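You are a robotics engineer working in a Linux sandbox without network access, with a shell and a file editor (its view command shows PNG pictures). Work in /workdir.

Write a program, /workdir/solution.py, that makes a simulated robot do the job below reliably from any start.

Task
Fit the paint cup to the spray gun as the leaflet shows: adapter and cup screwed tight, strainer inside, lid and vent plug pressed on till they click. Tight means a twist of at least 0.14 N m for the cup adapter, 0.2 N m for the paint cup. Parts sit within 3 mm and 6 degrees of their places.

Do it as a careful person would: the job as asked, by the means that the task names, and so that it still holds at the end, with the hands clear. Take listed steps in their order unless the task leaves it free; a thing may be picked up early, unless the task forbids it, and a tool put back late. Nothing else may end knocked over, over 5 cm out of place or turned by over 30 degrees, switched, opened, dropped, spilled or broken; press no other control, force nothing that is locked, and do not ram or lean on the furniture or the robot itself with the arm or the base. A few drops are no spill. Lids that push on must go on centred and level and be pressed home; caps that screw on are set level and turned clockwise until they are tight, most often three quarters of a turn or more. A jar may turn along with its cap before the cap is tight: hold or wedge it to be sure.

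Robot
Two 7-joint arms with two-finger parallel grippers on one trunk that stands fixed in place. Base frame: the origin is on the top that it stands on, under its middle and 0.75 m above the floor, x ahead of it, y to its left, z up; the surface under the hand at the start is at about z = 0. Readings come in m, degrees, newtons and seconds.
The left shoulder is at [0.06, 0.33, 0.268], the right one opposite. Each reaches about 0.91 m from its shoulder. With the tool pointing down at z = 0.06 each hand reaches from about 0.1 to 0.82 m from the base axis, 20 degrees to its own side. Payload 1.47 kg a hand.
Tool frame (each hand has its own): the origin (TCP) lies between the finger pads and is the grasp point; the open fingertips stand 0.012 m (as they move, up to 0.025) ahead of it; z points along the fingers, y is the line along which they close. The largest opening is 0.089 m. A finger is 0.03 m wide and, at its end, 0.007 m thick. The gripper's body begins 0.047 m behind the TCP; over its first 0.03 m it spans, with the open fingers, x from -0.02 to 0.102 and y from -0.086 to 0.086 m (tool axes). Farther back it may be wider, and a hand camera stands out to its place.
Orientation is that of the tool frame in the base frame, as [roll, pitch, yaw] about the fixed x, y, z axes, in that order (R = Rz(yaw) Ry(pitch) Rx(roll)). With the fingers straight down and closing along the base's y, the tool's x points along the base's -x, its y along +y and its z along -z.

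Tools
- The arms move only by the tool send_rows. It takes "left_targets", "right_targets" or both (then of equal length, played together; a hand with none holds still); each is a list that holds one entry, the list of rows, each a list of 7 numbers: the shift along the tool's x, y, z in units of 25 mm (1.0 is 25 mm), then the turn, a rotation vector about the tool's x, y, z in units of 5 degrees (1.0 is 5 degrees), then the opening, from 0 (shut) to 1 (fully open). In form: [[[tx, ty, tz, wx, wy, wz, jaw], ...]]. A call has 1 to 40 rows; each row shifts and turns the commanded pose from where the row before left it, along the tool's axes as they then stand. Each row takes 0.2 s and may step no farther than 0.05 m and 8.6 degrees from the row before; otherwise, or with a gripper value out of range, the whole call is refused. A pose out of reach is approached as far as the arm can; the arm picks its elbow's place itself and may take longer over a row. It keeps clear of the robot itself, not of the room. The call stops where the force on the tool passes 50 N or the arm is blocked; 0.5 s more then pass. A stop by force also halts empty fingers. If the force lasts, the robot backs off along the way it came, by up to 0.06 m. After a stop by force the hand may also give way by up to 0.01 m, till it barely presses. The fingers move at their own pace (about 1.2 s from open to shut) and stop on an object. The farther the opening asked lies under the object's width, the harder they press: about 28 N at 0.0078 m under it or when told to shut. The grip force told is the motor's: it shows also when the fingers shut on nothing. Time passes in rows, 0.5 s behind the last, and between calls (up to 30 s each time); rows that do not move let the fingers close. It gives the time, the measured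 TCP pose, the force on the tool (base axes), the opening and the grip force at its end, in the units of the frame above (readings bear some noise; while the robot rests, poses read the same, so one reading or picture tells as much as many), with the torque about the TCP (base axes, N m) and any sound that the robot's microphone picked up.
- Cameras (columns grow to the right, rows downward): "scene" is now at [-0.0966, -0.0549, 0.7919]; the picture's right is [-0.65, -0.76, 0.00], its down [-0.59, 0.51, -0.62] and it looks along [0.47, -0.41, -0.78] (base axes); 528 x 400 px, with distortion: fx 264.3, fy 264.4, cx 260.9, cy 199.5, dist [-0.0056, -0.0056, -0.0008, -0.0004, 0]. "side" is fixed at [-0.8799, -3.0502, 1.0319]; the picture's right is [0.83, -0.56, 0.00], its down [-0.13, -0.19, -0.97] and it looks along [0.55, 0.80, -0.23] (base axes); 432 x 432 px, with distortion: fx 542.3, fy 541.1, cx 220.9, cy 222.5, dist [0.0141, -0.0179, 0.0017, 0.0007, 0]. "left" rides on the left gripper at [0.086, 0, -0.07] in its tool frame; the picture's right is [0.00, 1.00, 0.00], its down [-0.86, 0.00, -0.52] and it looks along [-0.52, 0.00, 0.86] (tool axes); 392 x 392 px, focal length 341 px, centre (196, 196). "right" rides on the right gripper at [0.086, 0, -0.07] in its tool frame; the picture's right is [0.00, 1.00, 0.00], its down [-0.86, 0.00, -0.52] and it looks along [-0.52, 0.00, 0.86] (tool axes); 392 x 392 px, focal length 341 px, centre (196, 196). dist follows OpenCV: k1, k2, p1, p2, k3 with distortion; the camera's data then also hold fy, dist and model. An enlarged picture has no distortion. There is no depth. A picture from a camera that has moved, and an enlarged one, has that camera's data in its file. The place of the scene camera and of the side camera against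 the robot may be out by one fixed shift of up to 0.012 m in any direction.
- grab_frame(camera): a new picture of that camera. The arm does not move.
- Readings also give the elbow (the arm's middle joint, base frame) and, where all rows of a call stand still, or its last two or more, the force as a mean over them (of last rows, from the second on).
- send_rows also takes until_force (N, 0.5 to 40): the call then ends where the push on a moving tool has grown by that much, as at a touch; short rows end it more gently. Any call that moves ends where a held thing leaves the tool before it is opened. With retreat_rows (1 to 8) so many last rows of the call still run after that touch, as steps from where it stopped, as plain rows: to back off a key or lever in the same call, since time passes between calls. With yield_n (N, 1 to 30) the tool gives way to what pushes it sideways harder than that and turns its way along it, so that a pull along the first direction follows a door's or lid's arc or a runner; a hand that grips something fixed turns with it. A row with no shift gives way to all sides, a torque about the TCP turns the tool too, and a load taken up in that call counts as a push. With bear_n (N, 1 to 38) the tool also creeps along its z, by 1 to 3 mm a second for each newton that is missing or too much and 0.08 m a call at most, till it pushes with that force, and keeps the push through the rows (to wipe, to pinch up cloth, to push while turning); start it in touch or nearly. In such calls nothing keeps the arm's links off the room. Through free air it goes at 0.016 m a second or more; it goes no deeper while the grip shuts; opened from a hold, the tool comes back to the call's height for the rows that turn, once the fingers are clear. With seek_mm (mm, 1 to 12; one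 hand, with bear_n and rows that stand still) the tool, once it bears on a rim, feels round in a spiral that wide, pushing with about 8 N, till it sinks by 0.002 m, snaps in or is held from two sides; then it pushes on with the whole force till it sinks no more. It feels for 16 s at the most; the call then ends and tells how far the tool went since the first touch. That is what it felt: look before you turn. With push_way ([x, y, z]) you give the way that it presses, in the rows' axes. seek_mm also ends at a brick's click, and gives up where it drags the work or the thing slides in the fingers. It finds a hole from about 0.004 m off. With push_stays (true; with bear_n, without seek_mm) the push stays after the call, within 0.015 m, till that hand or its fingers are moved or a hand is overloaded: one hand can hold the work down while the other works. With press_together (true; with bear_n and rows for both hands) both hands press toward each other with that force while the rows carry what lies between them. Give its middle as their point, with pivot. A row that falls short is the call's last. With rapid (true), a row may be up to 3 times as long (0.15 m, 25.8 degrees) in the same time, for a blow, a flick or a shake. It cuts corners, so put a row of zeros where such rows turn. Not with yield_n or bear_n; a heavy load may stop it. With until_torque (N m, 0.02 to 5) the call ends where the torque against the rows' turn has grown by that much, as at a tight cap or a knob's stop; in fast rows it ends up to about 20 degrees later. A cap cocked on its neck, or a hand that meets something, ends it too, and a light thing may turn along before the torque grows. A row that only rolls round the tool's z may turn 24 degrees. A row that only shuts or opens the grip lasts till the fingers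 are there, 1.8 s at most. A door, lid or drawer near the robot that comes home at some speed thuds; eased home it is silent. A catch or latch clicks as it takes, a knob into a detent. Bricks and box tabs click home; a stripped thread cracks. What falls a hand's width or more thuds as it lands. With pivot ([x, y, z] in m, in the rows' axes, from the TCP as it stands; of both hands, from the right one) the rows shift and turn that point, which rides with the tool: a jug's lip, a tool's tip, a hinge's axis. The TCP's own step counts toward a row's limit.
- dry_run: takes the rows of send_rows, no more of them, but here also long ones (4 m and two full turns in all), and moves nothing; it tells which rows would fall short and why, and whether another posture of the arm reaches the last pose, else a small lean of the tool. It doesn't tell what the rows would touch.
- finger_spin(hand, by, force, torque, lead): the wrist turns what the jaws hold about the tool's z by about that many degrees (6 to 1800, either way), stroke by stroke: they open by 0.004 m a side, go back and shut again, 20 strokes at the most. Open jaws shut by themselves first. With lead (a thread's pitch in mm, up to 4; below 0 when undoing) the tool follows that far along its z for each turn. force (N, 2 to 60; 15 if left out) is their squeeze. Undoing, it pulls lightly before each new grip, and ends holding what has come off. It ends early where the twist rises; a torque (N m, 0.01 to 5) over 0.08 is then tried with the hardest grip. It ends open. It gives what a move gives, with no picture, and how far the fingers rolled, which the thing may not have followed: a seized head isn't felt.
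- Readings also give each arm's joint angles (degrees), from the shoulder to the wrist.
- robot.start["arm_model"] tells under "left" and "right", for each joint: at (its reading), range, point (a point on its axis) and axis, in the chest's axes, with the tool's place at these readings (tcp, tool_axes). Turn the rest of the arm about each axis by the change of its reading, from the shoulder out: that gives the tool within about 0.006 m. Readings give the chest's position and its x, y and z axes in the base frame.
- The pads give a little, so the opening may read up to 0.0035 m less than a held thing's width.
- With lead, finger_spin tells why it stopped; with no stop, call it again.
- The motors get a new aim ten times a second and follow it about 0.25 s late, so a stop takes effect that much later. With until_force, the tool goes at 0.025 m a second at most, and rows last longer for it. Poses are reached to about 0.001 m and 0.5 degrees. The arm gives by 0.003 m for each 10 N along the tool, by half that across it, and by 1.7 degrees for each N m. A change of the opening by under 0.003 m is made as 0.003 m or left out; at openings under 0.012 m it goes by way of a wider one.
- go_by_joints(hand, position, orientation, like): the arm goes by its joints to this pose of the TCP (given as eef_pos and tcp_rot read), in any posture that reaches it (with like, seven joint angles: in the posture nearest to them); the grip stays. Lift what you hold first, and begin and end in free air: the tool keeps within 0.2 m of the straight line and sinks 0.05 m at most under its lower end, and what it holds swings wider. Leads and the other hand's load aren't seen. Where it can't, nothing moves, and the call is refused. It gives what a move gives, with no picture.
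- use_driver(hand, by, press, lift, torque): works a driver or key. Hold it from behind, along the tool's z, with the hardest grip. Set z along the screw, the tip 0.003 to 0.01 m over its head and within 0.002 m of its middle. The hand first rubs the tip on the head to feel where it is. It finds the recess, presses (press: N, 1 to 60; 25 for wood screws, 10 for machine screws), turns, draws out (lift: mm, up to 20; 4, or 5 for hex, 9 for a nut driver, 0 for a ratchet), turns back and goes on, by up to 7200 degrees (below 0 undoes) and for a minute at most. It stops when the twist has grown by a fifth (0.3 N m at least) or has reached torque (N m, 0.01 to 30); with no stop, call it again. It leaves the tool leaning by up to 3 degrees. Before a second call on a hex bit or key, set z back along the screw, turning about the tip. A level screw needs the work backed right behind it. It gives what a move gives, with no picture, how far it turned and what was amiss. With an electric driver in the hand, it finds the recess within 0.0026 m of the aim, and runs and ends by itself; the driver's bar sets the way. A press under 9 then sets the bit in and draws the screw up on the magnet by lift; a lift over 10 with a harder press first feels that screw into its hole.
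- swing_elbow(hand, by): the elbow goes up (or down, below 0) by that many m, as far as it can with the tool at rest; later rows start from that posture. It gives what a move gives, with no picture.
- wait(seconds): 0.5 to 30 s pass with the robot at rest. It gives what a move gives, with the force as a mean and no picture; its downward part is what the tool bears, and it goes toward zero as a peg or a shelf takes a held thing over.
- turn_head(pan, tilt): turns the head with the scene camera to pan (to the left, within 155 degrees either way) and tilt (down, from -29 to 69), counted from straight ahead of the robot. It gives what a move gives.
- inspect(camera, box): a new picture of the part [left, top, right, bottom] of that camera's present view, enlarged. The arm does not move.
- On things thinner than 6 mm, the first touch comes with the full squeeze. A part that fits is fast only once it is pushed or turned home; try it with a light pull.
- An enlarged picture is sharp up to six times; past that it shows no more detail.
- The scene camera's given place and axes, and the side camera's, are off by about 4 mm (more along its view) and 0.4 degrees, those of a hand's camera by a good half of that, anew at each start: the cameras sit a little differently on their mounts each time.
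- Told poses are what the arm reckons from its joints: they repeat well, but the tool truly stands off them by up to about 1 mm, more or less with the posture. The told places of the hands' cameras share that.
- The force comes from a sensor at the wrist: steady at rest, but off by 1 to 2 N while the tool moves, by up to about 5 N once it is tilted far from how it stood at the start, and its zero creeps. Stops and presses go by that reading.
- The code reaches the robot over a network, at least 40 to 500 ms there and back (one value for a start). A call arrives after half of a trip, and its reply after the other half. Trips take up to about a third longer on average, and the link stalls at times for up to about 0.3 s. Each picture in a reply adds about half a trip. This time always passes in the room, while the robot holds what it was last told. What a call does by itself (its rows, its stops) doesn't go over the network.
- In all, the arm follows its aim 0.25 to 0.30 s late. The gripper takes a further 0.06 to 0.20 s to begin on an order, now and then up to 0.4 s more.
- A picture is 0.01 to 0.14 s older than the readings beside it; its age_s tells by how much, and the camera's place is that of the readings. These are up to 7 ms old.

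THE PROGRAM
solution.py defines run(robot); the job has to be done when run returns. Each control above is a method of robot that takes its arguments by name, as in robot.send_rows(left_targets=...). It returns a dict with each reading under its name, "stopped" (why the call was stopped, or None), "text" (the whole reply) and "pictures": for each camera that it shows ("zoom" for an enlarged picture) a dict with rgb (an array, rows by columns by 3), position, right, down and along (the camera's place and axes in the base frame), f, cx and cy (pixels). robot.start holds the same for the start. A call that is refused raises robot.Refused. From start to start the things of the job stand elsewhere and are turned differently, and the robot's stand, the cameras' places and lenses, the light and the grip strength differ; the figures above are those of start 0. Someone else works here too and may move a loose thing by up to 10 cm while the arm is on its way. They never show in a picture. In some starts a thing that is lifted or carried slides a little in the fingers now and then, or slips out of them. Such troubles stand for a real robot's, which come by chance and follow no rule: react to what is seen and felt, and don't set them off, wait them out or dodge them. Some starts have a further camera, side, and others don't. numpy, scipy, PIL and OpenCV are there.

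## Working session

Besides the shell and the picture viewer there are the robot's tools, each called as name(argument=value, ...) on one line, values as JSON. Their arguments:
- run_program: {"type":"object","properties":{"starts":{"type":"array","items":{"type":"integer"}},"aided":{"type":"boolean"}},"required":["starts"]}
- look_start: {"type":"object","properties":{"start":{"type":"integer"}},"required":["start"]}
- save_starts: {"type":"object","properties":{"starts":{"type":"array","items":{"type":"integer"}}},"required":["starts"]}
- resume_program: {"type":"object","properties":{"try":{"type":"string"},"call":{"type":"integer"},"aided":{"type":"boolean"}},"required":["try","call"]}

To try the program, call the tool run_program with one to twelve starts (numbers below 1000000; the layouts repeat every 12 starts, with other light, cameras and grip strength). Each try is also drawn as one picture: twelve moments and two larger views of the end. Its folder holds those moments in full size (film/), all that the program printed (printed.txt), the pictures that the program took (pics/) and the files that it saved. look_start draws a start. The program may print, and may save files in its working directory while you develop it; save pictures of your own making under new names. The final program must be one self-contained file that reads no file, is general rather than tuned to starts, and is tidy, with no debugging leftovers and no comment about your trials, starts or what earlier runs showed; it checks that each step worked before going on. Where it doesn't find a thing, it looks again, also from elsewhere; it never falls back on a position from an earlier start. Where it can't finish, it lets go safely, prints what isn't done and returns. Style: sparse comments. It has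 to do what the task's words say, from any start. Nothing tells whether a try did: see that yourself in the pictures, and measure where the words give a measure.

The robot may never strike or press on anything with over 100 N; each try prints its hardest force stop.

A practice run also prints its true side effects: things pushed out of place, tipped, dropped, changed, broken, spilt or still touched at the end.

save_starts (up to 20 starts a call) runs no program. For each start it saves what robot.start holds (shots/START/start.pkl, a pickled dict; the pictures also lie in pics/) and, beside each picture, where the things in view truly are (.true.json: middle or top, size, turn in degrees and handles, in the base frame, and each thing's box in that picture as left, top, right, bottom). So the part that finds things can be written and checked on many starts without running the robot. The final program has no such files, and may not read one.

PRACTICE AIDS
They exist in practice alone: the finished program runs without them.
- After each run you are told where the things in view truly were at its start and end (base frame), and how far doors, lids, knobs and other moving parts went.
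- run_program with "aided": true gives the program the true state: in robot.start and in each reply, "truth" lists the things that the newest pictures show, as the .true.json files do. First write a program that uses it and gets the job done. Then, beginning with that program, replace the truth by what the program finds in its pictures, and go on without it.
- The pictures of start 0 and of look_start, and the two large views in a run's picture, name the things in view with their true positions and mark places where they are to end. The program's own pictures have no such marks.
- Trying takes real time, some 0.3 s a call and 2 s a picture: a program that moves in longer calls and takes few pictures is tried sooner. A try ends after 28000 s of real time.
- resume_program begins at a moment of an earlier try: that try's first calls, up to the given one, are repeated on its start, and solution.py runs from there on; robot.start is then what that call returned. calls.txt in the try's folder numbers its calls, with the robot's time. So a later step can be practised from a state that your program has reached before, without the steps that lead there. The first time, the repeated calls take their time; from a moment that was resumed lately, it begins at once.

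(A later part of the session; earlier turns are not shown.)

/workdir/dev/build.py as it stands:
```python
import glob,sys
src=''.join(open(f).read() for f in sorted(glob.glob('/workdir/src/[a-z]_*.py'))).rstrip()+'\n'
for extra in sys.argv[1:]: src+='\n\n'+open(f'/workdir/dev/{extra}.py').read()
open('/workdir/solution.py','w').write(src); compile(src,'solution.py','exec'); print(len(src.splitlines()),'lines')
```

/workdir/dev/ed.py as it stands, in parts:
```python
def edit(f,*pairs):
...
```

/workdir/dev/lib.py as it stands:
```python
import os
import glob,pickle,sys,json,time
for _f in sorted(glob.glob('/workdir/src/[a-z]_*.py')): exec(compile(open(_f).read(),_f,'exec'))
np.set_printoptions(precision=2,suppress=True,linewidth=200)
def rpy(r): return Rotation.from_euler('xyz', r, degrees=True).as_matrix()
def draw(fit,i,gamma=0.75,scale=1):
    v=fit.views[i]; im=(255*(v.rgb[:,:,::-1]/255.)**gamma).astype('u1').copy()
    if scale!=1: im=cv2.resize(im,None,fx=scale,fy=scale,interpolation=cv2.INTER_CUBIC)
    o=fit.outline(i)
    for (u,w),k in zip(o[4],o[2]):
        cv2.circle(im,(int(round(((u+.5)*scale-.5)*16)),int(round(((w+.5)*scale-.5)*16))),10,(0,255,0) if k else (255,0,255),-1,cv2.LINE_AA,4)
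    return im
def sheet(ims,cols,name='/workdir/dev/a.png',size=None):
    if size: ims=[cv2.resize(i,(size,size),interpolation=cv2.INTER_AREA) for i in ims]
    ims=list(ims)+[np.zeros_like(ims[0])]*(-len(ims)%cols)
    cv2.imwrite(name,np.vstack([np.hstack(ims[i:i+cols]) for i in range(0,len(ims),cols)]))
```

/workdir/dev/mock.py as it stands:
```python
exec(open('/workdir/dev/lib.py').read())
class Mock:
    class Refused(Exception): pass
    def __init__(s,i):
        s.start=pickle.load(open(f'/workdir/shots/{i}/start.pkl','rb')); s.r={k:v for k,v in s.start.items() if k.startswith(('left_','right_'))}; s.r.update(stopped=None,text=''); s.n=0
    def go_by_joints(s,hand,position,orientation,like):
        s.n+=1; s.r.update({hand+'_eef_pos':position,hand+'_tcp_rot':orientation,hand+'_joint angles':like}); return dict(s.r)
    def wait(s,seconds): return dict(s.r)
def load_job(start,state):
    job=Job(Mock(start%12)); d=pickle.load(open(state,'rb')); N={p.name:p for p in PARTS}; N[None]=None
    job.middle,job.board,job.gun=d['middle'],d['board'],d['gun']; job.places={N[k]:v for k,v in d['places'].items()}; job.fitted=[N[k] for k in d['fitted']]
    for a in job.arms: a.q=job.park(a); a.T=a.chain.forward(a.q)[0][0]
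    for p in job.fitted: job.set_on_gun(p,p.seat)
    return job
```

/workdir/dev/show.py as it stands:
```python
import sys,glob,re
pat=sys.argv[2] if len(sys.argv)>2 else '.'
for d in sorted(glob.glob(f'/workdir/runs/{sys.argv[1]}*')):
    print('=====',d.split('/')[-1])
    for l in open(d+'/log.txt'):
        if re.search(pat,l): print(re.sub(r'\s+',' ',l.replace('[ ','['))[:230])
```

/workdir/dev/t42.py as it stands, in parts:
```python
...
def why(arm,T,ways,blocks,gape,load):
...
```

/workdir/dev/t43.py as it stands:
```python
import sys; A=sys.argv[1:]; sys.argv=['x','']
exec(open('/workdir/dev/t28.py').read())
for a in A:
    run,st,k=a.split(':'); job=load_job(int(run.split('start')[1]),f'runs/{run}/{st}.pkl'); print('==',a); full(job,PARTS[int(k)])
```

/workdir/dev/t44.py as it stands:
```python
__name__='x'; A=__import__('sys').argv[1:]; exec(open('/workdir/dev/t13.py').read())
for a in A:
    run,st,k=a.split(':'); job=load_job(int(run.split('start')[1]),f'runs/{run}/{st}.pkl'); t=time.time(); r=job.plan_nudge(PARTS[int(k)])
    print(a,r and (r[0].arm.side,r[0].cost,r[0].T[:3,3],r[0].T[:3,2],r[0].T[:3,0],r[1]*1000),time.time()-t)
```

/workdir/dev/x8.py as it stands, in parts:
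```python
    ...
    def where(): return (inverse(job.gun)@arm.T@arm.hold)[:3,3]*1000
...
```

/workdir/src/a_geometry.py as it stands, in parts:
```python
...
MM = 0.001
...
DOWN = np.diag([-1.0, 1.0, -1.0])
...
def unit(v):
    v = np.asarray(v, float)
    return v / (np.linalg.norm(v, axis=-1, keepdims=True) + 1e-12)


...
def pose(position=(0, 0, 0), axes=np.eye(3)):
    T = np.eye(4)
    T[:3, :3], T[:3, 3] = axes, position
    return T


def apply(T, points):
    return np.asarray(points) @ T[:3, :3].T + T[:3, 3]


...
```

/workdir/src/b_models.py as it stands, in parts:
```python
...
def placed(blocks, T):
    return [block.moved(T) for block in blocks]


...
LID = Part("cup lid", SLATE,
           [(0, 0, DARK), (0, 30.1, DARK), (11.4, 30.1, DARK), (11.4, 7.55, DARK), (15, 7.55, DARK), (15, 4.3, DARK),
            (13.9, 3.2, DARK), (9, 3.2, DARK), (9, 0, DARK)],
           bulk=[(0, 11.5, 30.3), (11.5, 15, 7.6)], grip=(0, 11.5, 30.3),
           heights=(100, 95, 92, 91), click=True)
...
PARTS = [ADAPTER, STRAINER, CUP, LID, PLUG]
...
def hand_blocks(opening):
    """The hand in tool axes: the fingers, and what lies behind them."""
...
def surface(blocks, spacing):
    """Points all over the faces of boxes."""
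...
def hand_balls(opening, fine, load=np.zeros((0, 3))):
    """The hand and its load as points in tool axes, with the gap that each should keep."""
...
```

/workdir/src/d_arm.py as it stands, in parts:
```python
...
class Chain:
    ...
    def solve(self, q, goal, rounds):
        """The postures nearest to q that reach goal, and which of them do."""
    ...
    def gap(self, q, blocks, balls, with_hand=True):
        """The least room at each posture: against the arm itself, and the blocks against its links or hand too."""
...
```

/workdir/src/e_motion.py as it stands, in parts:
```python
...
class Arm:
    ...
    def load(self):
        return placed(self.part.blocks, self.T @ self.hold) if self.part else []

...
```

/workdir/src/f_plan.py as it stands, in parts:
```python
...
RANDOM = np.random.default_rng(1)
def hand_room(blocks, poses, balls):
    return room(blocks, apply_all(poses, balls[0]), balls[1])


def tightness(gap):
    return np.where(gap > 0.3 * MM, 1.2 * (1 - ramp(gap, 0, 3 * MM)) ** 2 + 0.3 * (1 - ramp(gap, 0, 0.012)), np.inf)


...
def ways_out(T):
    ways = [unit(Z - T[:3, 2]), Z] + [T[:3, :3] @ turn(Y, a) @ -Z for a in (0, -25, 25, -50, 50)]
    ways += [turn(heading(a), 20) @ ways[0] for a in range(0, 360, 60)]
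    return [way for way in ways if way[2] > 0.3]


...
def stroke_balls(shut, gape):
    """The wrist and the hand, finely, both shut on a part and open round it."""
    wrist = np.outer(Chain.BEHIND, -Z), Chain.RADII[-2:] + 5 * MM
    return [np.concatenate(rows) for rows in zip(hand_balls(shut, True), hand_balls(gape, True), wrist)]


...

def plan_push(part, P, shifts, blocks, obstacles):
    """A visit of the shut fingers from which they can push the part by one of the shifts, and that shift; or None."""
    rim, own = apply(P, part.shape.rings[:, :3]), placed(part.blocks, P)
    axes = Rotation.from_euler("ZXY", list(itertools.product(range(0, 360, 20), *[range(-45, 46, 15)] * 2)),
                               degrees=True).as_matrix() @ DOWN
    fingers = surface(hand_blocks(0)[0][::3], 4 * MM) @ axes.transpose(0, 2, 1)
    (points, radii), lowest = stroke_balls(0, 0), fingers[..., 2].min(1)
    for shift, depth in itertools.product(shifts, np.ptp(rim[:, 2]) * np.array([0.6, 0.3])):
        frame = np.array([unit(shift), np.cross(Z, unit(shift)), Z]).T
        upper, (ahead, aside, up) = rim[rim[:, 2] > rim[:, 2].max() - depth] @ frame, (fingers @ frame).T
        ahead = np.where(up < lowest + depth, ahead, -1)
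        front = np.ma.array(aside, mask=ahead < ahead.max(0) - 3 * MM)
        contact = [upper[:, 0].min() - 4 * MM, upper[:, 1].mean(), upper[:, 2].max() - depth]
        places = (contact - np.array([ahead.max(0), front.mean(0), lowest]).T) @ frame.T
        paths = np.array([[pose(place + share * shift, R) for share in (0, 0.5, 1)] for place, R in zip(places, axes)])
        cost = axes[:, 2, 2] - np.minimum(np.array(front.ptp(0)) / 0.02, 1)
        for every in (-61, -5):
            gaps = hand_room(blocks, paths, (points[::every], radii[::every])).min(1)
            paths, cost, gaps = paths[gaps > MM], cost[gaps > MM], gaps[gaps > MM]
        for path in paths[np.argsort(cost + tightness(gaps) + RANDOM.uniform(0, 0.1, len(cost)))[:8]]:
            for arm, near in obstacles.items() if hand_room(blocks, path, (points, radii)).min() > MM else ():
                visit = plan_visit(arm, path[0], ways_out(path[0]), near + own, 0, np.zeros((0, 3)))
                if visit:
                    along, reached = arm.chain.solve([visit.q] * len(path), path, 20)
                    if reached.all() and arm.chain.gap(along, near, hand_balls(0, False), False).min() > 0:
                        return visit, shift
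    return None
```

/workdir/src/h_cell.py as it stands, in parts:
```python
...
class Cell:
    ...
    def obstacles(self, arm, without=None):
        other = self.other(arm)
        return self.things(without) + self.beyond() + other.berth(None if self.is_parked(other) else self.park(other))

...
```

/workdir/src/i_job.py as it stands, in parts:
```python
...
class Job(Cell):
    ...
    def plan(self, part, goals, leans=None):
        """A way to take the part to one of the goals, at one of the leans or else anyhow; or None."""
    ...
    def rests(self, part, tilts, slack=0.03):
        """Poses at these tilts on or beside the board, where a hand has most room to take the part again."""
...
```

```bash
cd /workdir && cat dev/t13.py | head -30; cat dev/t28.py; ls runs/026_start23 | head -40; ls runs/026_start23/fits | head -8; python - <<'E'
import pickle,numpy as np
np.set_printoptions(precision=3,suppress=True)
d=pickle.load(open('runs/022_start23/s460.pkl','rb'))
print(d['gun']);print(d['board']);print(d['places']['vent plug'])
print(np.linalg.inv(d['gun'])@d['places']['vent plug'])
E
```

```text
exec(open('/workdir/dev/mock.py').read())
def d(r): return r and f'{r.cost:.2f} {r.pick.arm.side} {"SKEW " if abs(r.hold[1,2])>.1 else ""}lean {r.lean[0]:.0f} spin {r.lean[1]:.0f} hold {r.hold[:3,3]*1000} gape {r.gape*1000:.0f} pick {r.pick.cost:.2f} tilt {angle(r.pick.T[:3,2],-Z):.0f}'
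def fetch(job,part,verbose=True):
    for k in range(4):
        t=time.time(); g=job.plan(part,spun(job.on_gun(part.rest)),MOUNTING_LEANS)
        if verbose: print(part.name[-7:],round(angle(job.places[part][:3,2],Z)),d(g),f'{time.time()-t:.1f}s')
        if g: return k,g.cost
        t=time.time(); g=job.plan_relay(part)
        if verbose: print('   relay',d(g),f'{time.time()-t:.1f}s')
        if not g: return None
        P=job.places.pop(part); put=plan_put(g.pick.arm,part,g.hold,g.goals,job.obstacles(g.pick.arm),g.gape)
        job.places[part]=put.T@g.hold if put else P
        if verbose: print('   to',(inverse(job.board)@job.places[part])[:3,3]*1000)
if __name__=='__main__':
 for f in sys.argv[2:]:
  for run in sorted(glob.glob(f'runs/{f}*')):
    n=int(run.split('start')[1]); st=sorted(glob.glob(run+'/s*.pkl'),key=lambda s:int(s.split('/s')[-1][:-4]))[0]
    job=load_job(n,st); print('==',run)
    for k,part in enumerate(PARTS):
        if part not in job.places: print('missing',part.name); continue
        if str(k) in sys.argv[1]: fetch(job,part)
        job.fitted.append(part); job.set_on_gun(part,part.seat)
__name__='x'; exec(open('/workdir/dev/t13.py').read())
def full(job,part):
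    for k in range(4):
        t=time.time(); g=job.plan(part,spun(job.on_gun(part.rest)),MOUNTING_LEANS); direct=bool(g)
        g=g or job.plan_relay(part); t1=time.time()
        if not g: print(part.name[-7:],'NONE',f'{t1-t:.0f}s'); return
        arm=g.pick.arm; arm.opening=g.gape; msg=''
        for a in job.arms: a.q=job.park(a)
        try:
            w1=arm.chain.route(arm.q,g.pick.q,job.obstacles(arm),arm.balls(),RANDOM); t2=time.time()
            P=job.places.pop(part); arm.q=g.pick.q; arm.part,arm.hold=part,g.hold; arm.opening=part.width
            put=plan_put(arm,part,g.hold,g.goals,job.obstacles(arm),g.gape if not direct else part.width+.01)
            w=arm.chain.route(arm.q,put.q,job.obstacles(arm),arm.balls(),RANDOM); arm.q=put.q
            msg=f'way {len(w1)} {t2-t1:.0f}s carry {len(w)} {(np.abs(np.diff(w,axis=0))@Chain.LEVERS).sum():.2f} top {arm.chain.forward(np.array(w))[0][:,2,3].max():.2f} {time.time()-t2:.0f}s'
        except Trouble as e: print(part.name[-7:],d(g),'TROUBLE',e); arm.part=None; job.places.pop(part,None); return
        arm.part=None
        print(part.name[-7:],'' if direct else 'RELAY',f'{g.cost:.1f} {arm.side[0]} {"SKEW " if abs(g.hold[1,2])>.1 else ""}{g.lean[0]:.0f} {t1-t:.0f}s',msg,'' if direct else ((inverse(job.board)@put.T@g.hold)[:2,3]*1000).round(),flush=True)
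        if direct: return
        job.places[part]=put.T@g.hold
for f in sys.argv[2:]:
    for run in sorted(glob.glob(f'runs/{f}')):
        n=int(run.split('start')[1]); st=sorted(glob.glob(run+'/s[0-9]*.pkl'),key=lambda s:int(s.split('/s')[-1][:-4]))[0]
        job=load_job(n,st); print('==',run)
        for k,part in enumerate(PARTS):
            if part not in job.places: print('missing',part.name); continue
            if str(k) in sys.argv[1]: full(job,part)
            job.fitted.append(part); job.set_on_gun(part,part.seat)
calls.txt
data
film
film.png
fits
full.txt
log.txt
pics
printed.txt
s146.pkl
s398.pkl
s647.pkl
s749.pkl
s786.pkl
s840.pkl
solution.py
01_id_plug.jpg
02_id_plug.jpg
03_id_plug.jpg
04_id_plug.jpg
05_id_plug.jpg
06_id_plug.jpg
07_id_plug.jpg
08_id_plug.jpg
[[-0.842  0.539  0.     0.304]
 [-0.539 -0.842  0.    -0.219]
 [ 0.     0.     1.     0.176]
 [ 0.     0.     0.     1.   ]]
[[ 0.081  0.997  0.     0.224]
 [-0.997  0.081 -0.    -0.274]
 [-0.    -0.     1.     0.008]
 [ 0.     0.     0.     1.   ]]
[[ 0.001  0.998 -0.061  0.224]
 [-0.    -0.061 -0.998 -0.263]
 [-1.     0.001  0.     0.015]
 [ 0.     0.     0.     1.   ]]
[[-0.001 -0.808  0.59   0.091]
 [ 0.001  0.59   0.808 -0.006]
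 [-1.     0.001 -0.    -0.161]
 [ 0.     0.     0.     1.   ]]
```

View /workdir/runs/026_start23/fits/01_id_plug.jpg

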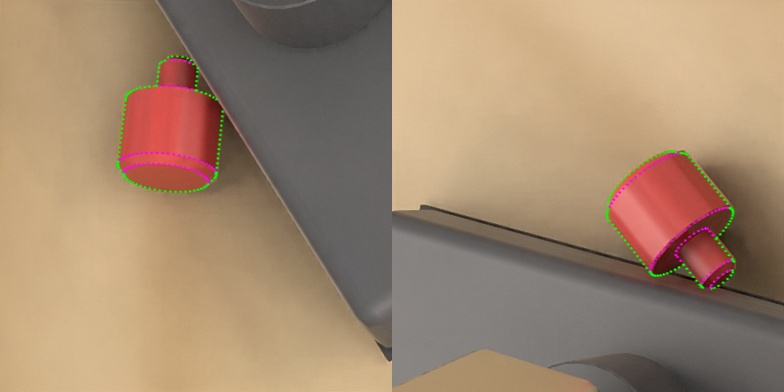

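```bash
cd /workdir && grep -n -i -A12 'plug' runs/022_start23/printed.txt | head -30; sed -n '/--- 2[0-3] /,/--- 24 /p' runs/026_start23/full.txt | grep -E '^---|right_eef|right_ft|right_torque|stopped' | cut -c1-200; cat dev/mock.py | head -50
```

```text
1:Looking again: the vent plug is not where it was.
2:Looking again: the vent plug cannot be taken where it lies.
3:Looking again: the vent plug cannot be taken where it lies.
4:Looking again: the vent plug cannot be taken where it lies.
5:Looking again: the vent plug cannot be taken where it lies.
6:Stopped, as the vent plug cannot be taken where it lies. Not fitted: vent plug.
--- 20 send_rows {'right_targets': (1, array([ 1.56,  6.15, 13.44,  0.05, -0.12, -0.2 ]), 0.0), 'until_force': 6}
right_eef_pos: [0.2071, -0.2774, 0.0485]
right_ft_force: [-0.4, 0.0, 0.6]
right_torque: [0.0, -0.06, -0.04]
--- 21 send_rows {'right_targets': (4, array([ 1.64,  0.03, 14.32, -0.15, -0.26, -0.05]), 0.0), 'until_force': 4}
right_eef_pos: [0.2051, -0.2671, 0.038]
right_ft_force: [-0.5, -0.2, 0.3]
right_torque: [0.03, -0.06, -0.05]
--- 22 send_rows {'right_targets': (15, array([ 14.47,  27.63, -32.44,   0.  ,   0.  ,   0.  ]), 0.0), 'until_force': 6}
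right_eef_pos: [0.2126, -0.2794, 0.0395]
right_ft_force: [-0.7, 0.9, 1.9]
right_torque: [0.07, -0.08, -0.05]
stopped in row 7 (right hand): the force on the tool changed by as much as was asked; the commanded pose now lies on the row's line, as far along as the tool got
--- 23 send_rows {'right_targets': (1, array([-4.61, -7.62, 11.43, -0.34,  0.14,  0.28]), 0.0), 'until_force': 6}
right_eef_pos: [0.2047, -0.2672, 0.0371]
right_ft_force: [-0.5, 0.0, 0.4]
right_torque: [0.01, -0.05, -0.04]
--- 24 send_rows {'right_targets': (4, array([ -1.96,  -1.78, -18.37,   0.  ,   0.  ,   0.  ]), 0.0)}
exec(open('/workdir/dev/lib.py').read())
class Mock:
    class Refused(Exception): pass
    def __init__(s,i):
        s.start=pickle.load(open(f'/workdir/shots/{i}/start.pkl','rb')); s.r={k:v for k,v in s.start.items() if k.startswith(('left_','right_'))}; s.r.update(stopped=None,text=''); s.n=0
    def go_by_joints(s,hand,position,orientation,like):
        s.n+=1; s.r.update({hand+'_eef_pos':position,hand+'_tcp_rot':orientation,hand+'_joint angles':like}); return dict(s.r)
    def wait(s,seconds): return dict(s.r)
def load_job(start,state):
    job=Job(Mock(start%12)); d=pickle.load(open(state,'rb')); N={p.name:p for p in PARTS}; N[None]=None
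    job.middle,job.board,job.gun=d['middle'],d['board'],d['gun']; job.places={N[k]:v for k,v in d['places'].items()}; job.fitted=[N[k] for k in d['fitted']]
    for a in job.arms: a.q=job.park(a); a.T=a.chain.forward(a.q)[0][0]
    for p in job.fitted: job.set_on_gun(p,p.seat)
    return job
```

```bash
cd /workdir && export OMP_NUM_THREADS=1 && python dev/build.py && cat dev/lib.py | head -20; (python dev/t43.py 022_start23:s460:4 & python dev/t43.py 022_start22:s367:3; wait); ls runs/022_start22/*.pkl runs/020_start10/*.pkl
```

```text
1967 lines
import os
import glob,pickle,sys,json,time
for _f in sorted(glob.glob('/workdir/src/[a-z]_*.py')): exec(compile(open(_f).read(),_f,'exec'))
np.set_printoptions(precision=2,suppress=True,linewidth=200)
def rpy(r): return Rotation.from_euler('xyz', r, degrees=True).as_matrix()
def draw(fit,i,gamma=0.75,scale=1):
    v=fit.views[i]; im=(255*(v.rgb[:,:,::-1]/255.)**gamma).astype('u1').copy()
    if scale!=1: im=cv2.resize(im,None,fx=scale,fy=scale,interpolation=cv2.INTER_CUBIC)
    o=fit.outline(i)
    for (u,w),k in zip(o[4],o[2]):
        cv2.circle(im,(int(round(((u+.5)*scale-.5)*16)),int(round(((w+.5)*scale-.5)*16))),10,(0,255,0) if k else (255,0,255),-1,cv2.LINE_AA,4)
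    return im
def sheet(ims,cols,name='/workdir/dev/a.png',size=None):
    if size: ims=[cv2.resize(i,(size,size),interpolation=cv2.INTER_AREA) for i in ims]
    ims=list(ims)+[np.zeros_like(ims[0])]*(-len(ims)%cols)
    cv2.imwrite(name,np.vstack([np.hstack(ims[i:i+cols]) for i in range(0,len(ims),cols)]))
== 022_start23:s460:4
nt plug NONE 30s
== 022_start22:s367:3
cup lid NONE 37s
runs/020_start10/s140.pkl
runs/020_start10/s253.pkl
runs/020_start10/s277.pkl
runs/020_start10/s354.pkl
runs/020_start10/s411.pkl
runs/020_start10/s457.pkl
runs/020_start10/s540.pkl
runs/020_start10/s556.pkl
runs/020_start10/s662.pkl
runs/020_start10/s721.pkl
runs/020_start10/s780.pkl
runs/020_start10/s840.pkl
runs/022_start22/s230.pkl
runs/022_start22/s303.pkl
runs/022_start22/s367.pkl
runs/022_start22/s394.pkl
runs/022_start22/s421.pkl
runs/022_start22/s445.pkl
runs/022_start22/s475.pkl
runs/022_start22/s501.pkl
runs/022_start22/s98.pkl
```

```bash
cd /workdir && cat dev/t42.py; python dev/show.py 020_start10 'grasp|rescue|TROUBLE|== done' | cut -c1-200 | tail -22
```

```text
__name__='x'; exec(open('/workdir/dev/t13.py').read())
def why(arm,T,ways,blocks,gape,load):
    near, lengths = blocks + arm.chain.berth, np.arange(0, 0.25, 0.01)
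    bare, laden, coarse = hand_balls(gape, True), hand_balls(gape, True, load), hand_balls(gape, False, load)
    if hand_room(near, T, bare) < 0.3 * MM: return 'tight'
    options = list(zip(*postures(arm, T[None], blocks, coarse, 40)))[:4]
    if not options:
        ch=arm.chain; q,ok=ch.solve(RANDOM.uniform([-2.6, -1.2, -2, 0.5, -2, -0.5, -3], [2.6, 1.2, 2, 3, 2, 2.5, 3], (300, 7)),T,40); q=q[ok]
        if not len(q): return 'unreachable'
        g=ch.gap(q,blocks,coarse,False); q=q[g.argmax()][None]; Tt,links=ch.links(q); hand,radii=apply_all(Tt,coarse[0]),coarse[1]
        gs=[room(blocks, links[:, 1:], ch.RADII[1:] + 4 * MM), room(ch.berth, links[:, 8:], ch.RADII[8:]),(mutual(hand, links[:, :13]) - radii[:, None] - ch.RADII[:13]).min((1, 2)) - ch.BERTH / 2,(mutual(links[:, 12:], links[:, :5]) - ch.RADII[12:, None] - ch.RADII[:5]).min((1, 2)) - ch.BERTH]
        k=np.argmin([room([b], links[:, 1:], ch.RADII[1:] + 4 * MM) for b in blocks])
        return f'no posture {np.ravel(gs)*1000} {(blocks[k].T[:3,3]*1000).round()} agil {ch.agility(q)} {np.degrees(q[0]).round()}'
    out=[]
    for way in ways:
        path = np.array([backed(T, way, length) for length in lengths])
        spare = np.where(lengths > .06 - MM, np.minimum(hand_room(near, path, coarse), 0.012), 0)
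        if spare.max() < 3 * MM or hand_room(near, path[1], bare) < 0.3 * MM: out.append('noroom'); continue
        path = path[:spare.argmax() + 1]
        gaps = np.minimum.accumulate(np.append([hand_room(near, path[2], bare)] * 3, hand_room(near, path[3:], laden)))
        end = (spare[:len(path)] * (gaps > MM)).argmax()
        if spare[end]<3*MM: out.append(f'gap{gaps[min(6,len(gaps)-1)]*1000:.0f}'); continue
        path = path[:end + 1]
        o=[]
        for cost, q, _ in options:
            along, reached = arm.chain.solve([q] * len(path), path, 14)
            o.append((int(reached.all()),round(arm.chain.gap(along, blocks, coarse, with_hand=False).min()*1000),round(arm.chain.agility(along).min(),3)))
        out.append(f'{len(path)}cm'+str(max(o)).replace('np.float64',''))
    return ' '.join(out)
if sys.argv[0].endswith('t42.py'):
  run,st,k=sys.argv[1:4]; job=load_job(int(run.split('start')[1]),f'runs/{run}/{st}.pkl'); part=PARTS[int(k)]; P=job.places[part]
  blocks=job.things(part)+job.beyond()+job.stands()
  for n,(floor,lean,spin,hold,T) in enumerate(grips(part,P,spun(job.on_gun(part.rest)),blocks,MOUNTING_LEANS)):
    print(round(floor,2),lean,spin,T[:3,3]*1000,T[:3,2])
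    for arm in job.arms: print('    ',arm.side,why(arm,T,ways_out(T),job.obstacles(arm,part),part.width+.007,apply(hold,part.skin)))
    if n>10: break
[579 960s] == done pick vent plug 
[587 971s] == done lay 
[587 974s] route TROUBLE no free way for the arm 
[587 977s] route TROUBLE no free way for the arm 
[609 1000s] grasp 4.57 left (np.int64(90), np.int64(180)) hold [-24.2 0. 20.48] gape 29 pick 1.17 [ 70.75 -133.83 35.71] z[-0. 0. -1.] [ 84. 10. 5. 128. -1. 42. -120.] 0.7s 
[632 1025s] reach TROUBLE the left hand stopped 12 mm short (stopped in row 3 (left hand): the arm was blocked (forearm on something outside); the commanded pose is now the measured one) 
[634 1026s] pick TROUBLE the left hand stopped 12 mm short (stopped in row 3 (left hand): the arm was blocked (forearm on something outside); the commanded pose is now the measured one) 
[634 1026s] fetch TROUBLE the left hand stopped 12 mm short (stopped in row 3 (left hand): the arm was blocked (forearm on something outside); the commanded pose is now the measured one) 
[662 1052s] grasp 5.32 left (np.int64(90), np.int64(180)) hold [-24.2 0. 20.48] gape 29 pick 1.12 [ 71.12 -133.84 35.69] z[-0. 0. -1.] [ 81. 10. 8. 128. -2. 42. -119.] 1.0s 
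[669 1068s] route TROUBLE no free way for the arm 
[669 1079s] route TROUBLE no free way for the arm 
[685 1109s] reach TROUBLE the left hand stopped 12 mm short (stopped in row 3 (left hand): the arm was blocked (forearm on something outside); the commanded pose is now the measured one) 
[687 1110s] pick TROUBLE the left hand stopped 12 mm short (stopped in row 3 (left hand): the arm was blocked (forearm on something outside); the commanded pose is now the measured one) 
[687 1110s] fetch TROUBLE the left hand stopped 12 mm short (stopped in row 3 (left hand): the arm was blocked (forearm on something outside); the commanded pose is now the measured one) 
[721 1140s] grasp 6.05 left (np.int64(-90), np.int64(0)) hold [24.2 0. 20.48] gape 29 pick 1.09 [ 71.4 -134.07 35.7 ] z[-0. 0. -1.] [81. 10. 8. 128. -2. 42. 61.] 1.3s 
[745 1165s] reach TROUBLE the left hand stopped 14 mm short (stopped in row 4 (left hand): the arm was blocked (forearm on something outside); the commanded pose is now the measured one) 
[747 1167s] pick TROUBLE the left hand stopped 14 mm short (stopped in row 4 (left hand): the arm was blocked (forearm on something outside); the commanded pose is now the measured one) 
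[747 1167s] fetch TROUBLE the left hand stopped 14 mm short (stopped in row 4 (left hand): the arm was blocked (forearm on something outside); the commanded pose is now the measured one) 
[780 1200s] grasp 5.45 right (np.int64(90), np.int64(190)) hold [-24.2 0. 22.48] gape 22 pick 1.25 [ 73.75 -130.83 37.38] z[-0.09 -0.15 -0.98] [134. -59. -59. 167. -44. 71. -32.] 1.3s 
[801 1222s] == done pick vent plug 
[823 1245s] == done insert 
[840 1265s] == done fasten vent plug 
```

```bash
cd /workdir && export OMP_NUM_THREADS=1 && python dev/t42.py 022_start22 s367 3 2>&1 | cut -c1-260; python dev/show.py 020_start10 'grasp|rescue|TROUBLE|== done' | cut -c1-200 | grep -B3 -A3 'lid' | head -20; python - <<'E'
import pickle,numpy as np
np.set_printoptions(precision=3,suppress=True)
for f in ('022_start22/s367','020_start10/s457'):
  d=pickle.load(open(f'runs/{f}.pkl','rb'))
  print(d['gun'][:3,3],d['gun'][:3,0],d['board'][:3,3],d['board'][:3,0]);print({k:(v[:3,3],v[:3,2]) for k,v in d['places'].items()})
E
```

```text
1.98 60 180 [  87.22 -222.81   29.45] [-0.06 -0.73 -0.68]
     right 7cm(1, -11, (0.052)) gap-10 noroom 8cm(1, -15, (0.052)) noroom noroom gap-8 noroom noroom 7cm(1, -3, (0.054)) 7cm(1, -4, (0.053)) gap-4
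     left no posture [  4.86  50.   149.82 170.71] [180. -45. 244.] agil [0.06] [  90.   27.   -3.  123.  159.   17. -164.]
2.9 -45 350 [  87.22 -229.92   31.95] [-0.17 -0.51 -0.84]
     right gap-2 gap-10 noroom noroom gap-6 noroom noroom noroom noroom noroom gap1 gap-9
     left gap-2 noroom noroom noroom gap-6 noroom noroom noroom noroom noroom gap1 gap-9
3.57 75 180 [  87.2  -222.96   31.28] [-0.08 -0.88 -0.47]
     right no posture [-13.87  50.    42.54  69.68] [180. -45. 244.] agil [0.09] [-31. -39. 121. 148.  24.  81. 150.]
     left no posture [-20.6   50.   147.46 150.98] [-80.   0. 415.] agil [0.1] [ 109.   29.  -23.  133.  165.   45. -162.]
[430 760s] pick TROUBLE the right hand stopped 15 mm short (None) 
[430 760s] fetch TROUBLE the right hand stopped 15 mm short (None) 
[457 789s] grasp 4.98 right (np.int64(-45), np.int64(10)) hold [15.27 0. 18.27] gape 68 pick 0.74 [ 85.65 -231.93 30.14] z[0.06 -0.54 -0.84] [94. -29. -7. 169. -8. 73. 1.] 1.8s 
[475 807s] == done pick cup lid 
[510 849s] == done insert 
[519 858s] press TROUBLE the top of the cup lid is not where it should be 
[521 859s] fasten TROUBLE the top of the cup lid is not where it should be 
[556 900s] == done fasten cup lid 
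[556 901s] grasp None 0.1s 
[556 901s] grasp None 0.2s 
[556 915s] rescue (np.float64(4.22), 'left', (np.float64(-1.3370962546166392), np.float64(115.49908291754929)), np.float64(0.023), '[102.29 -40.95 37.44] z[0.08 0.06 -0.99]') 14.0s 
[ 0.18  -0.045  0.176] [-0.001 -1.    -0.   ] [ 0.15  -0.069  0.008] [-0.001 -1.    -0.   ]
{'cup lid': (array([ 0.087, -0.228,  0.007]), array([-0.019, -0.221,  0.975])), 'vent plug': (array([ 0.109, -0.038,  0.015]), array([-0.741,  0.672,  0.   ])), 'cup adapter': (array([ 0.18 , -0.045,  0.168]), array([ 0., -0.,  1.])), 'paint strainer': (array([ 0.18 , -0.045,  0.182]), array([ 0., -0.,  1.])), 'paint cup': (array([ 0.18 , -0.045,  0.192]), array([ 0., -0.,  1.]))}
[ 0.18  -0.044  0.176] [-0.002 -1.     0.   ] [ 0.149 -0.07   0.008] [ 0.001 -1.     0.   ]
{'vent plug': (array([ 0.109, -0.038,  0.015]), array([-0.74 ,  0.673,  0.   ])), 'cup adapter': (array([ 0.18 , -0.044,  0.168]), array([-0.,  0.,  1.])), 'paint strainer': (array([ 0.18 , -0.044,  0.182]), array([-0.,  0.,  1.])), 'paint cup': (array([ 0.18 , -0.044,  0.192]), array([-0.,  0.,  1.])), 'cup lid': (array([ 0.086, -0.229,  0.007]), array([-0.026, -0.216,  0.976]))}
```

look_start(start=22)

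```text
time: 0.0
left_eef_pos: [0.4614, -0.0336, 0.347]
left_tcp_rot: [180.0, 0.0, 180.0]
left_ft_force: [0.0, 0.0, 0.0]
left_torque: [0.0, 0.0, 0.0]
left_opening: 0.0888
left_grasp_force: 0.1
left_joint angles: [35.6, 13.4, 7.9, 80.8, -1.8, 85.9, -136.6]
left_elbow: [0.1521, 0.2549, 0.541]
right_eef_pos: [0.3819, -0.5308, 0.3284]
right_tcp_rot: [180.0, 0.1, 180.0]
right_ft_force: [0.0, 0.0, 0.0]
right_torque: [0.0, 0.0, 0.0]
right_opening: 0.0888
right_grasp_force: 0.1
right_joint angles: [-57.7, -21.1, 21.2, 119.9, 7.6, 79.9, 140.9]
right_elbow: [0.044, -0.269, 0.5589]
chest position: [-0.0001, 0.0001, 0.2681]
chest axes: [[1.0, 0.0, 0.0], [0.0, 1.0, 0.0], [0.0, 0.0, 1.0]]
head pan, tilt: [-14.8, 68.5]
pictures: runs/027_start22/pics/000_scene.png, runs/027_start22/pics/000_right.png, runs/027_start22/pics/000_left.png, runs/027_start22/pics/000_side.png
```

```bash
cd /workdir && python - <<'E'
import cv2
a=cv2.imread('runs/027_start22/pics/000_scene.png'); cv2.imwrite('dev/a.png',cv2.resize(a,None,fx=1.7,fy=1.7,interpolation=cv2.INTER_CUBIC))
E
python dev/show.py 020_start10 'grasp|rescue|TROUBLE|== done' | cut -c1-200 | grep -B5 'the right hand stopped 15' | head; ls runs/020_start10/film
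```

```text
[354 577s] grasp 1.43 right (np.int64(60), np.int64(180)) hold [-32.56 0. 31.61] gape 70 pick 0.43 [225.79 -307.45 39.15] z[-0.5 0.05 -0.87] [-5. -23. 5. 149. 5. 83. 4.] 0.2s 
[371 595s] == done pick paint cup 
[395 635s] == done insert 
[411 742s] == done fasten paint cup 
[411 746s] grasp 5.29 right (np.int64(-45), np.int64(30)) hold [15.27 0. 22.27] gape 75 pick 0.86 [ 83.68 -230.21 33.42] z[0.3 -0.48 -0.82] [105. -30. -1. 170. -11. 74. -1.] 2.7s 
[428 759s] reach TROUBLE the right hand stopped 15 mm short (None) 
[430 760s] pick TROUBLE the right hand stopped 15 mm short (None) 
[430 760s] fetch TROUBLE the right hand stopped 15 mm short (None) 
00_0s.png
01_33s.png
02_83s.png
03_137s.png
04_192s.png
05_266s.png
06_432s.png
07_592s.png
08_820s.png
09_1016s.png
10_1186s.png
11_1319s.png
```

View /workdir/dev/a.png

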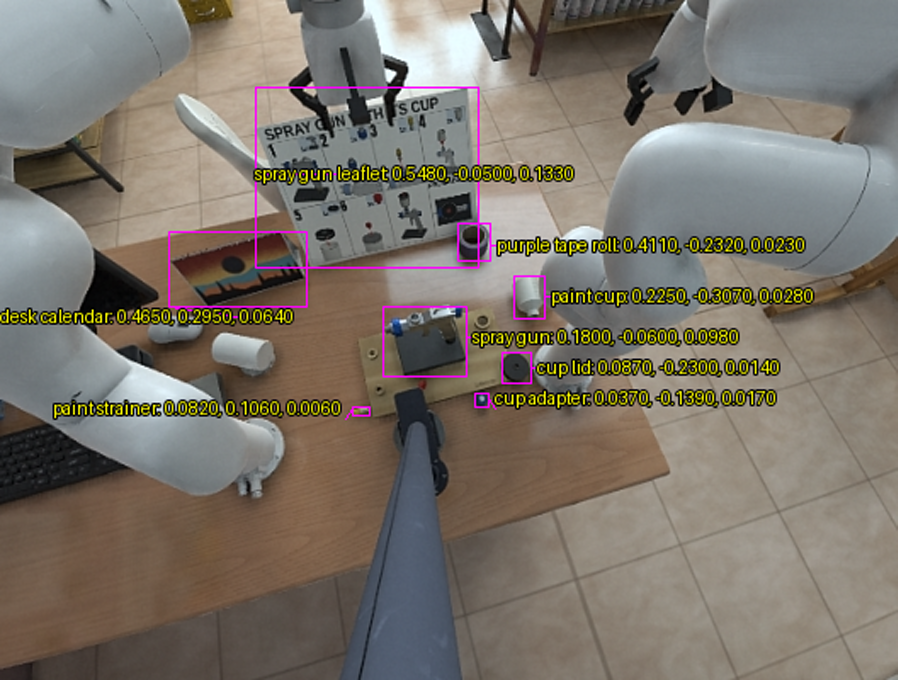

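```bash
cd /workdir && export OMP_NUM_THREADS=1 && cat > dev/t48.py <<'E'
import sys; A=sys.argv[1:]; sys.argv=['x']
exec(open('/workdir/dev/t42.py').read())
_pv=plan_visit
def plan_visit(arm,T,ways,blocks,gape,load,*a,**k):
    r=_pv(arm,T,ways,blocks,gape,load,*a,**k)
    if len(ways)>1: print('  ',arm.side[0],(T[:3,3]*1000).round(),T[:3,2],T[:3,0],round(gape*1000),'OK' if r else why(arm,T,ways,blocks,gape,load)[:130])
    return r
_ag=any_grip; best=[]
for a in A:
    run,st,k=a.split(':'); job=load_job(int(run.split('start')[1]),f'runs/{run}/{st}.pkl'); part=PARTS[int(k)]
    print(d(job.plan(part,job.rests(part,[0 if part is LID else 90]))))
E
(python dev/t48.py 022_start23:s460:4 > dev/o1.txt 2>&1 & python dev/t48.py 022_start22:s367:3 > dev/o2.txt 2>&1; wait); head -24 dev/o1.txt | cut -c1-210; echo; head -16 dev/o2.txt | cut -c1-210
```

```text
None

   r [  87. -223.   31.] [-0.06 -0.78 -0.62] [-0.08 -0.62  0.78] 66 no posture [ 7.26 50.   54.6  94.96] [180. -45. 244.] agil [0.07] [165.  34. -74. 156.  27.  74. 152.]
   l [  87. -223.   31.] [-0.06 -0.78 -0.62] [-0.08 -0.62  0.78] 66 no posture [ -1.99  50.   150.43 164.53] [-80.   0. 415.] agil [0.07] [  96.   26.   -9.  126.  161.   25. -165.]
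   r [  82. -222.   34.] [ 0.1  -0.81 -0.57] [-0.18 -0.58  0.79] 67 no posture [-4.32 50.   26.17 48.3 ] [-80.   0. 415.] agil [0.06] [-18. -26. 115. 155.  16.  72. 171.]
   l [  82. -222.   34.] [ 0.1  -0.81 -0.57] [-0.18 -0.58  0.79] 67 no posture [ -5.09  50.   150.2  160.33] [180. -45. 244.] agil [0.08] [  92.   25.   -3.  128. -171.   29.  162.]
   r [  86. -228.   31.] [-0.03 -0.44 -0.9 ] [ 0.14  0.89 -0.44] 66 OK
   l [  86. -228.   31.] [-0.03 -0.44 -0.9 ] [ 0.14  0.89 -0.44] 66 OK
   r [  87. -223.   30.] [-0.06 -0.8  -0.59] [-0.07 -0.59  0.8 ] 66 no posture [  0.68  50.    58.49 104.04] [180. -45. 244.] agil [0.07] [160.  33. -69. 154.  25.  74. 154.]
   l [  87. -223.   30.] [-0.06 -0.8  -0.59] [-0.07 -0.59  0.8 ] 66 no posture [ -7.72  50.   150.5  161.92] [180. -45. 244.] agil [0.07] [  97.   26.  -10.  128.  163.   28. -167.]
   r [  87. -231.   31.] [-0.14 -0.44 -0.88] [ 0.2   0.86 -0.47] 66 OK
   l [  87. -231.   31.] [-0.14 -0.44 -0.88] [ 0.2   0.86 -0.47] 66 OK
   r [  86. -223.   31.] [-0.04 -0.75 -0.66] [-0.09 -0.66  0.75] 66 no posture [14.58 50.   20.88 22.49] [-80.   0. 415.] agil [0.06] [-10. -31. 102. 158.  26.  71. 155.]
   l [  86. -223.   31.] [-0.04 -0.75 -0.66] [-0.09 -0.66  0.75] 66 no posture [  4.15  50.   150.14 169.29] [180. -45. 244.] agil [0.06] [  92.   27.   -4.  123.  165.   19. -171.]
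   r [  86. -227.   33.] [ 0.02 -0.32 -0.95] [ 0.07  0.94 -0.32] 66 9cm(0, 5, (0.089)) gap-5 gap-10 gap-1 7cm(1, 5, (0.089)) noroom noroom noroom noroom gap-9 9cm(0, 5, (0.089)) 7cm(0, 5, (0.089)) g
   l [  86. -227.   33.] [ 0.02 -0.32 -0.95] [ 0.07  0.94 -0.32] 66 OK
   r [  84. -229.   32.] [ 0.1  -0.39 -0.92] [ 0.16  0.91 -0.37] 67 gap1 gap-5 gap-10 gap1 17cm(1, -43, (0.058)) noroom noroom noroom noroom gap-8 8cm(1, 2, (0.1)) 7cm(1, 6, (0.046)) gap-1 gap-12
   l [  84. -229.   32.] [ 0.1  -0.39 -0.92] [ 0.16  0.91 -0.37] 67 OK
```

```bash
cd /workdir && export OMP_NUM_THREADS=1 && tail -n +17 dev/o2.txt | cut -c1-150; cat > dev/t49.py <<'E'
import sys; A=sys.argv[1:]; sys.argv=['x']
exec(open('/workdir/dev/t42.py').read())
run,st,k=A[0].split(':'); job=load_job(int(run.split('start')[1]),f'runs/{run}/{st}.pkl'); part=PARTS[int(k)]
g=job.rests(part,[0 if part is LID else 90]); print(len(g),np.unique((g[:,:3,3]*1000).round(-1),axis=0))
E
python dev/t49.py 022_start22:s367:3
```

```text
   r [  84. -226.   33.] [ 0.06 -0.52 -0.85] [ 0.15  0.85 -0.5 ] 67 OK
   l [  84. -226.   33.] [ 0.06 -0.52 -0.85] [ 0.15  0.85 -0.5 ] 67 no posture [ 35.57  50.   139.68 199.  ] [  70. -313.  268.] agil [0.05] [  95.   
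   r [  87. -229.   29.] [-0.07 -0.43 -0.9 ] [ 0.14  0.89 -0.44] 66 OK
   l [  87. -229.   29.] [-0.07 -0.43 -0.9 ] [ 0.14  0.89 -0.44] 66 OK
   r [  87. -230.   31.] [-0.08 -0.41 -0.91] [ 0.16  0.89 -0.42] 66 OK
   l [  87. -230.   31.] [-0.08 -0.41 -0.91] [ 0.16  0.89 -0.42] 66 OK
   r [  87. -230.   32.] [-0.1  -0.39 -0.91] [ 0.14  0.9  -0.4 ] 66 OK
   l [  87. -230.   32.] [-0.1  -0.39 -0.91] [ 0.14  0.9  -0.4 ] 66 OK
   r [  87. -232.   30.] [-0.14 -0.44 -0.89] [ 0.2   0.86 -0.46] 66 OK
   l [  87. -232.   30.] [-0.14 -0.44 -0.89] [ 0.2   0.86 -0.46] 66 OK
   r [  86. -215.   31.] [ 0.05 -0.17 -0.98] [ 0.03  0.98 -0.17] 66 tight
   l [  86. -215.   31.] [ 0.05 -0.17 -0.98] [ 0.03  0.98 -0.17] 66 OK
   r [  87. -223.   30.] [-0.05 -0.81 -0.58] [-0.06 -0.58  0.81] 66 no posture [-2.21 50.   29.01 43.01] [180. -45. 244.] agil [0.07] [-23. -31. 113. 
   l [  87. -223.   30.] [-0.05 -0.81 -0.58] [-0.06 -0.58  0.81] 66 no posture [ -8.5   50.   150.5  160.98] [180. -45. 244.] agil [0.08] [  98.   27.
None
72 [[ 290. -290.   -0.]
 [ 300. -220.    0.]
 [ 300. -150.   -0.]]
```

```bash
cd /workdir && export OMP_NUM_THREADS=1 && cat dev/ed.py && python - <<'E'
exec(open('dev/ed.py').read())
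edit('f',('def plan_push(',None,'''def plan_push(part, P, shifts, blocks, obstacles):
    """A visit of the shut fingers from which they can push the part by one of the shifts, and that shift; or None."""
    rim, own = apply(P, part.shape.rings[:, :3]), placed(part.blocks, P)
    angles = list(itertools.product(range(0, 360, 20), range(-45, 46, 15), range(-75, 61, 15)))
    axes = Rotation.from_euler("ZXY", angles, degrees=True).as_matrix() @ DOWN
    fingers = surface(hand_blocks(0)[0][::3], 3 * MM) @ axes.transpose(0, 2, 1)
    (points, radii), lowest = stroke_balls(0, 0), fingers[..., 2].min(1)
    for shift, depth in itertools.product(shifts, np.ptp(rim[:, 2]) * np.array([0.7, 0.4])):
        frame = np.array([unit(shift), np.cross(Z, unit(shift)), Z]).T
        upper, (ahead, aside, up) = rim[rim[:, 2] > rim[:, 2].max() - depth] @ frame, (fingers @ frame).T
        ahead = np.where(up < lowest + depth, ahead, -1)
        overhang = (ahead.max(0) - np.where(up < lowest + 0.3 * depth, ahead, -1).max(0)) / (0.7 * depth)
        front = np.ma.array(aside, mask=ahead < ahead.max(0) - 3 * MM)
        contact = [upper[:, 0].min() - 4 * MM, upper[:, 1].mean(), upper[:, 2].max() - depth]
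        places = (contact - np.array([ahead.max(0), front.mean(0), lowest]).T) @ frame.T
        cost = axes[:, 2, 2] + 2 * overhang - np.minimum(np.array(front.ptp(0)) / 0.02, 1)
        paths = np.array([[pose(place + share * shift, R) for share in (0, 0.5, 1)] for place, R in zip(places, axes)])
        paths, cost = paths[overhang < 0.6], cost[overhang < 0.6]
        for every in (-61, -5):
            gaps = hand_room(blocks, paths, (points[::every], radii[::every])).min(1)
            paths, cost, gaps = paths[gaps > MM], cost[gaps > MM], gaps[gaps > MM]
        for path in paths[np.argsort(cost + tightness(gaps) + RANDOM.uniform(0, 0.1, len(cost)))[:8]]:
            for arm, near in obstacles.items() if hand_room(blocks, path, (points, radii)).min() > MM else ():
                visit = plan_visit(arm, path[0], ways_out(path[0]), near + own, 0, np.zeros((0, 3)))
                if visit:
                    along, reached = arm.chain.solve([visit.q] * len(path), path, 20)
                    if reached.all() and arm.chain.gap(along, near, hand_balls(0, False), False).min() > 0:
                        return visit, shift
    return None


'''))
E
python dev/t44.py 022_start23:s460:4 022_start22:s367:3 022_start22:s367:4
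```

```text
def edit(f,*pairs):
    f='/workdir/src/'+[n for n in __import__('os').listdir('/workdir/src') if n.startswith(f+'_')][0]
    s=open(f).read()
    for p in pairs:
        if len(p)==3:
            assert s.count(p[0])==1,(f,p[0],s.count(p[0])); i=s.index(p[0]); j=s.index(p[1],i) if p[1] else len(s); s=s[:i]+p[2]+s[j:]
        else:
            assert s.count(p[0])==1,(f,p[0],s.count(p[0])); s=s.replace(*p)
    open(f,'w').write(s)
022_start23:s460:4 ('right', np.float64(2.2539904394879584), array([ 0.2 , -0.26,  0.04]), array([ 0.  ,  0.5 , -0.87]), array([ 1., -0.,  0.]), array([ 22.5 , -38.97,   0.  ])) 1.4566371440887451
022_start22:s367:3 ('right', np.float64(0.7337577056927862), array([ 0.05, -0.21,  0.04]), array([-0.09, -0.49, -0.87]), array([ 0.15,  0.85, -0.5 ]), array([ 42.29, -15.39,   0.  ])) 0.6948134899139404
022_start22:s367:4 ('right', np.float64(0.7176890488145949), array([0.11, 0.  , 0.04]), array([-0.43, -0.75, -0.5 ]), array([-0.25, -0.43,  0.87]), array([ -7.81, -44.32,   0.  ])) 0.1910407543182373
```

```bash
cd /workdir && export OMP_NUM_THREADS=1 && python - <<'E'
exec(open('dev/ed.py').read())
edit('f',('for shift, depth in itertools.product(shifts, np.ptp(rim[:, 2]) * np.array([0.7, 0.4])):','for slope, shift, depth in itertools.product((0.3, 0.6), shifts, np.ptp(rim[:, 2]) * np.array([0.7, 0.4])):'),
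 ('paths, cost = paths[overhang < 0.6], cost[overhang < 0.6]','paths, cost = paths[overhang < slope], cost[overhang < slope]'))
E
python dev/t44.py 022_start23:s460:4 022_start22:s367:3 022_start22:s367:4
```

```text
022_start23:s460:4 ('right', np.float64(2.2539904394879584), array([ 0.2 , -0.26,  0.04]), array([ 0.  ,  0.5 , -0.87]), array([ 1., -0.,  0.]), array([ 22.5 , -38.97,   0.  ])) 2.2738583087921143
022_start22:s367:3 ('right', np.float64(0.7477766877125669), array([ 0.05, -0.21,  0.04]), array([-0.09, -0.49, -0.87]), array([ 0.15,  0.85, -0.5 ]), array([ 42.29, -15.39,   0.  ])) 0.4063756465911865
022_start22:s367:4 ('right', np.float64(1.7492167060867005), array([0.11, 0.  , 0.04]), array([-0.43, -0.75, -0.5 ]), array([-0.25, -0.43,  0.87]), array([ -7.81, -44.32,   0.  ])) 0.8184866905212402
```

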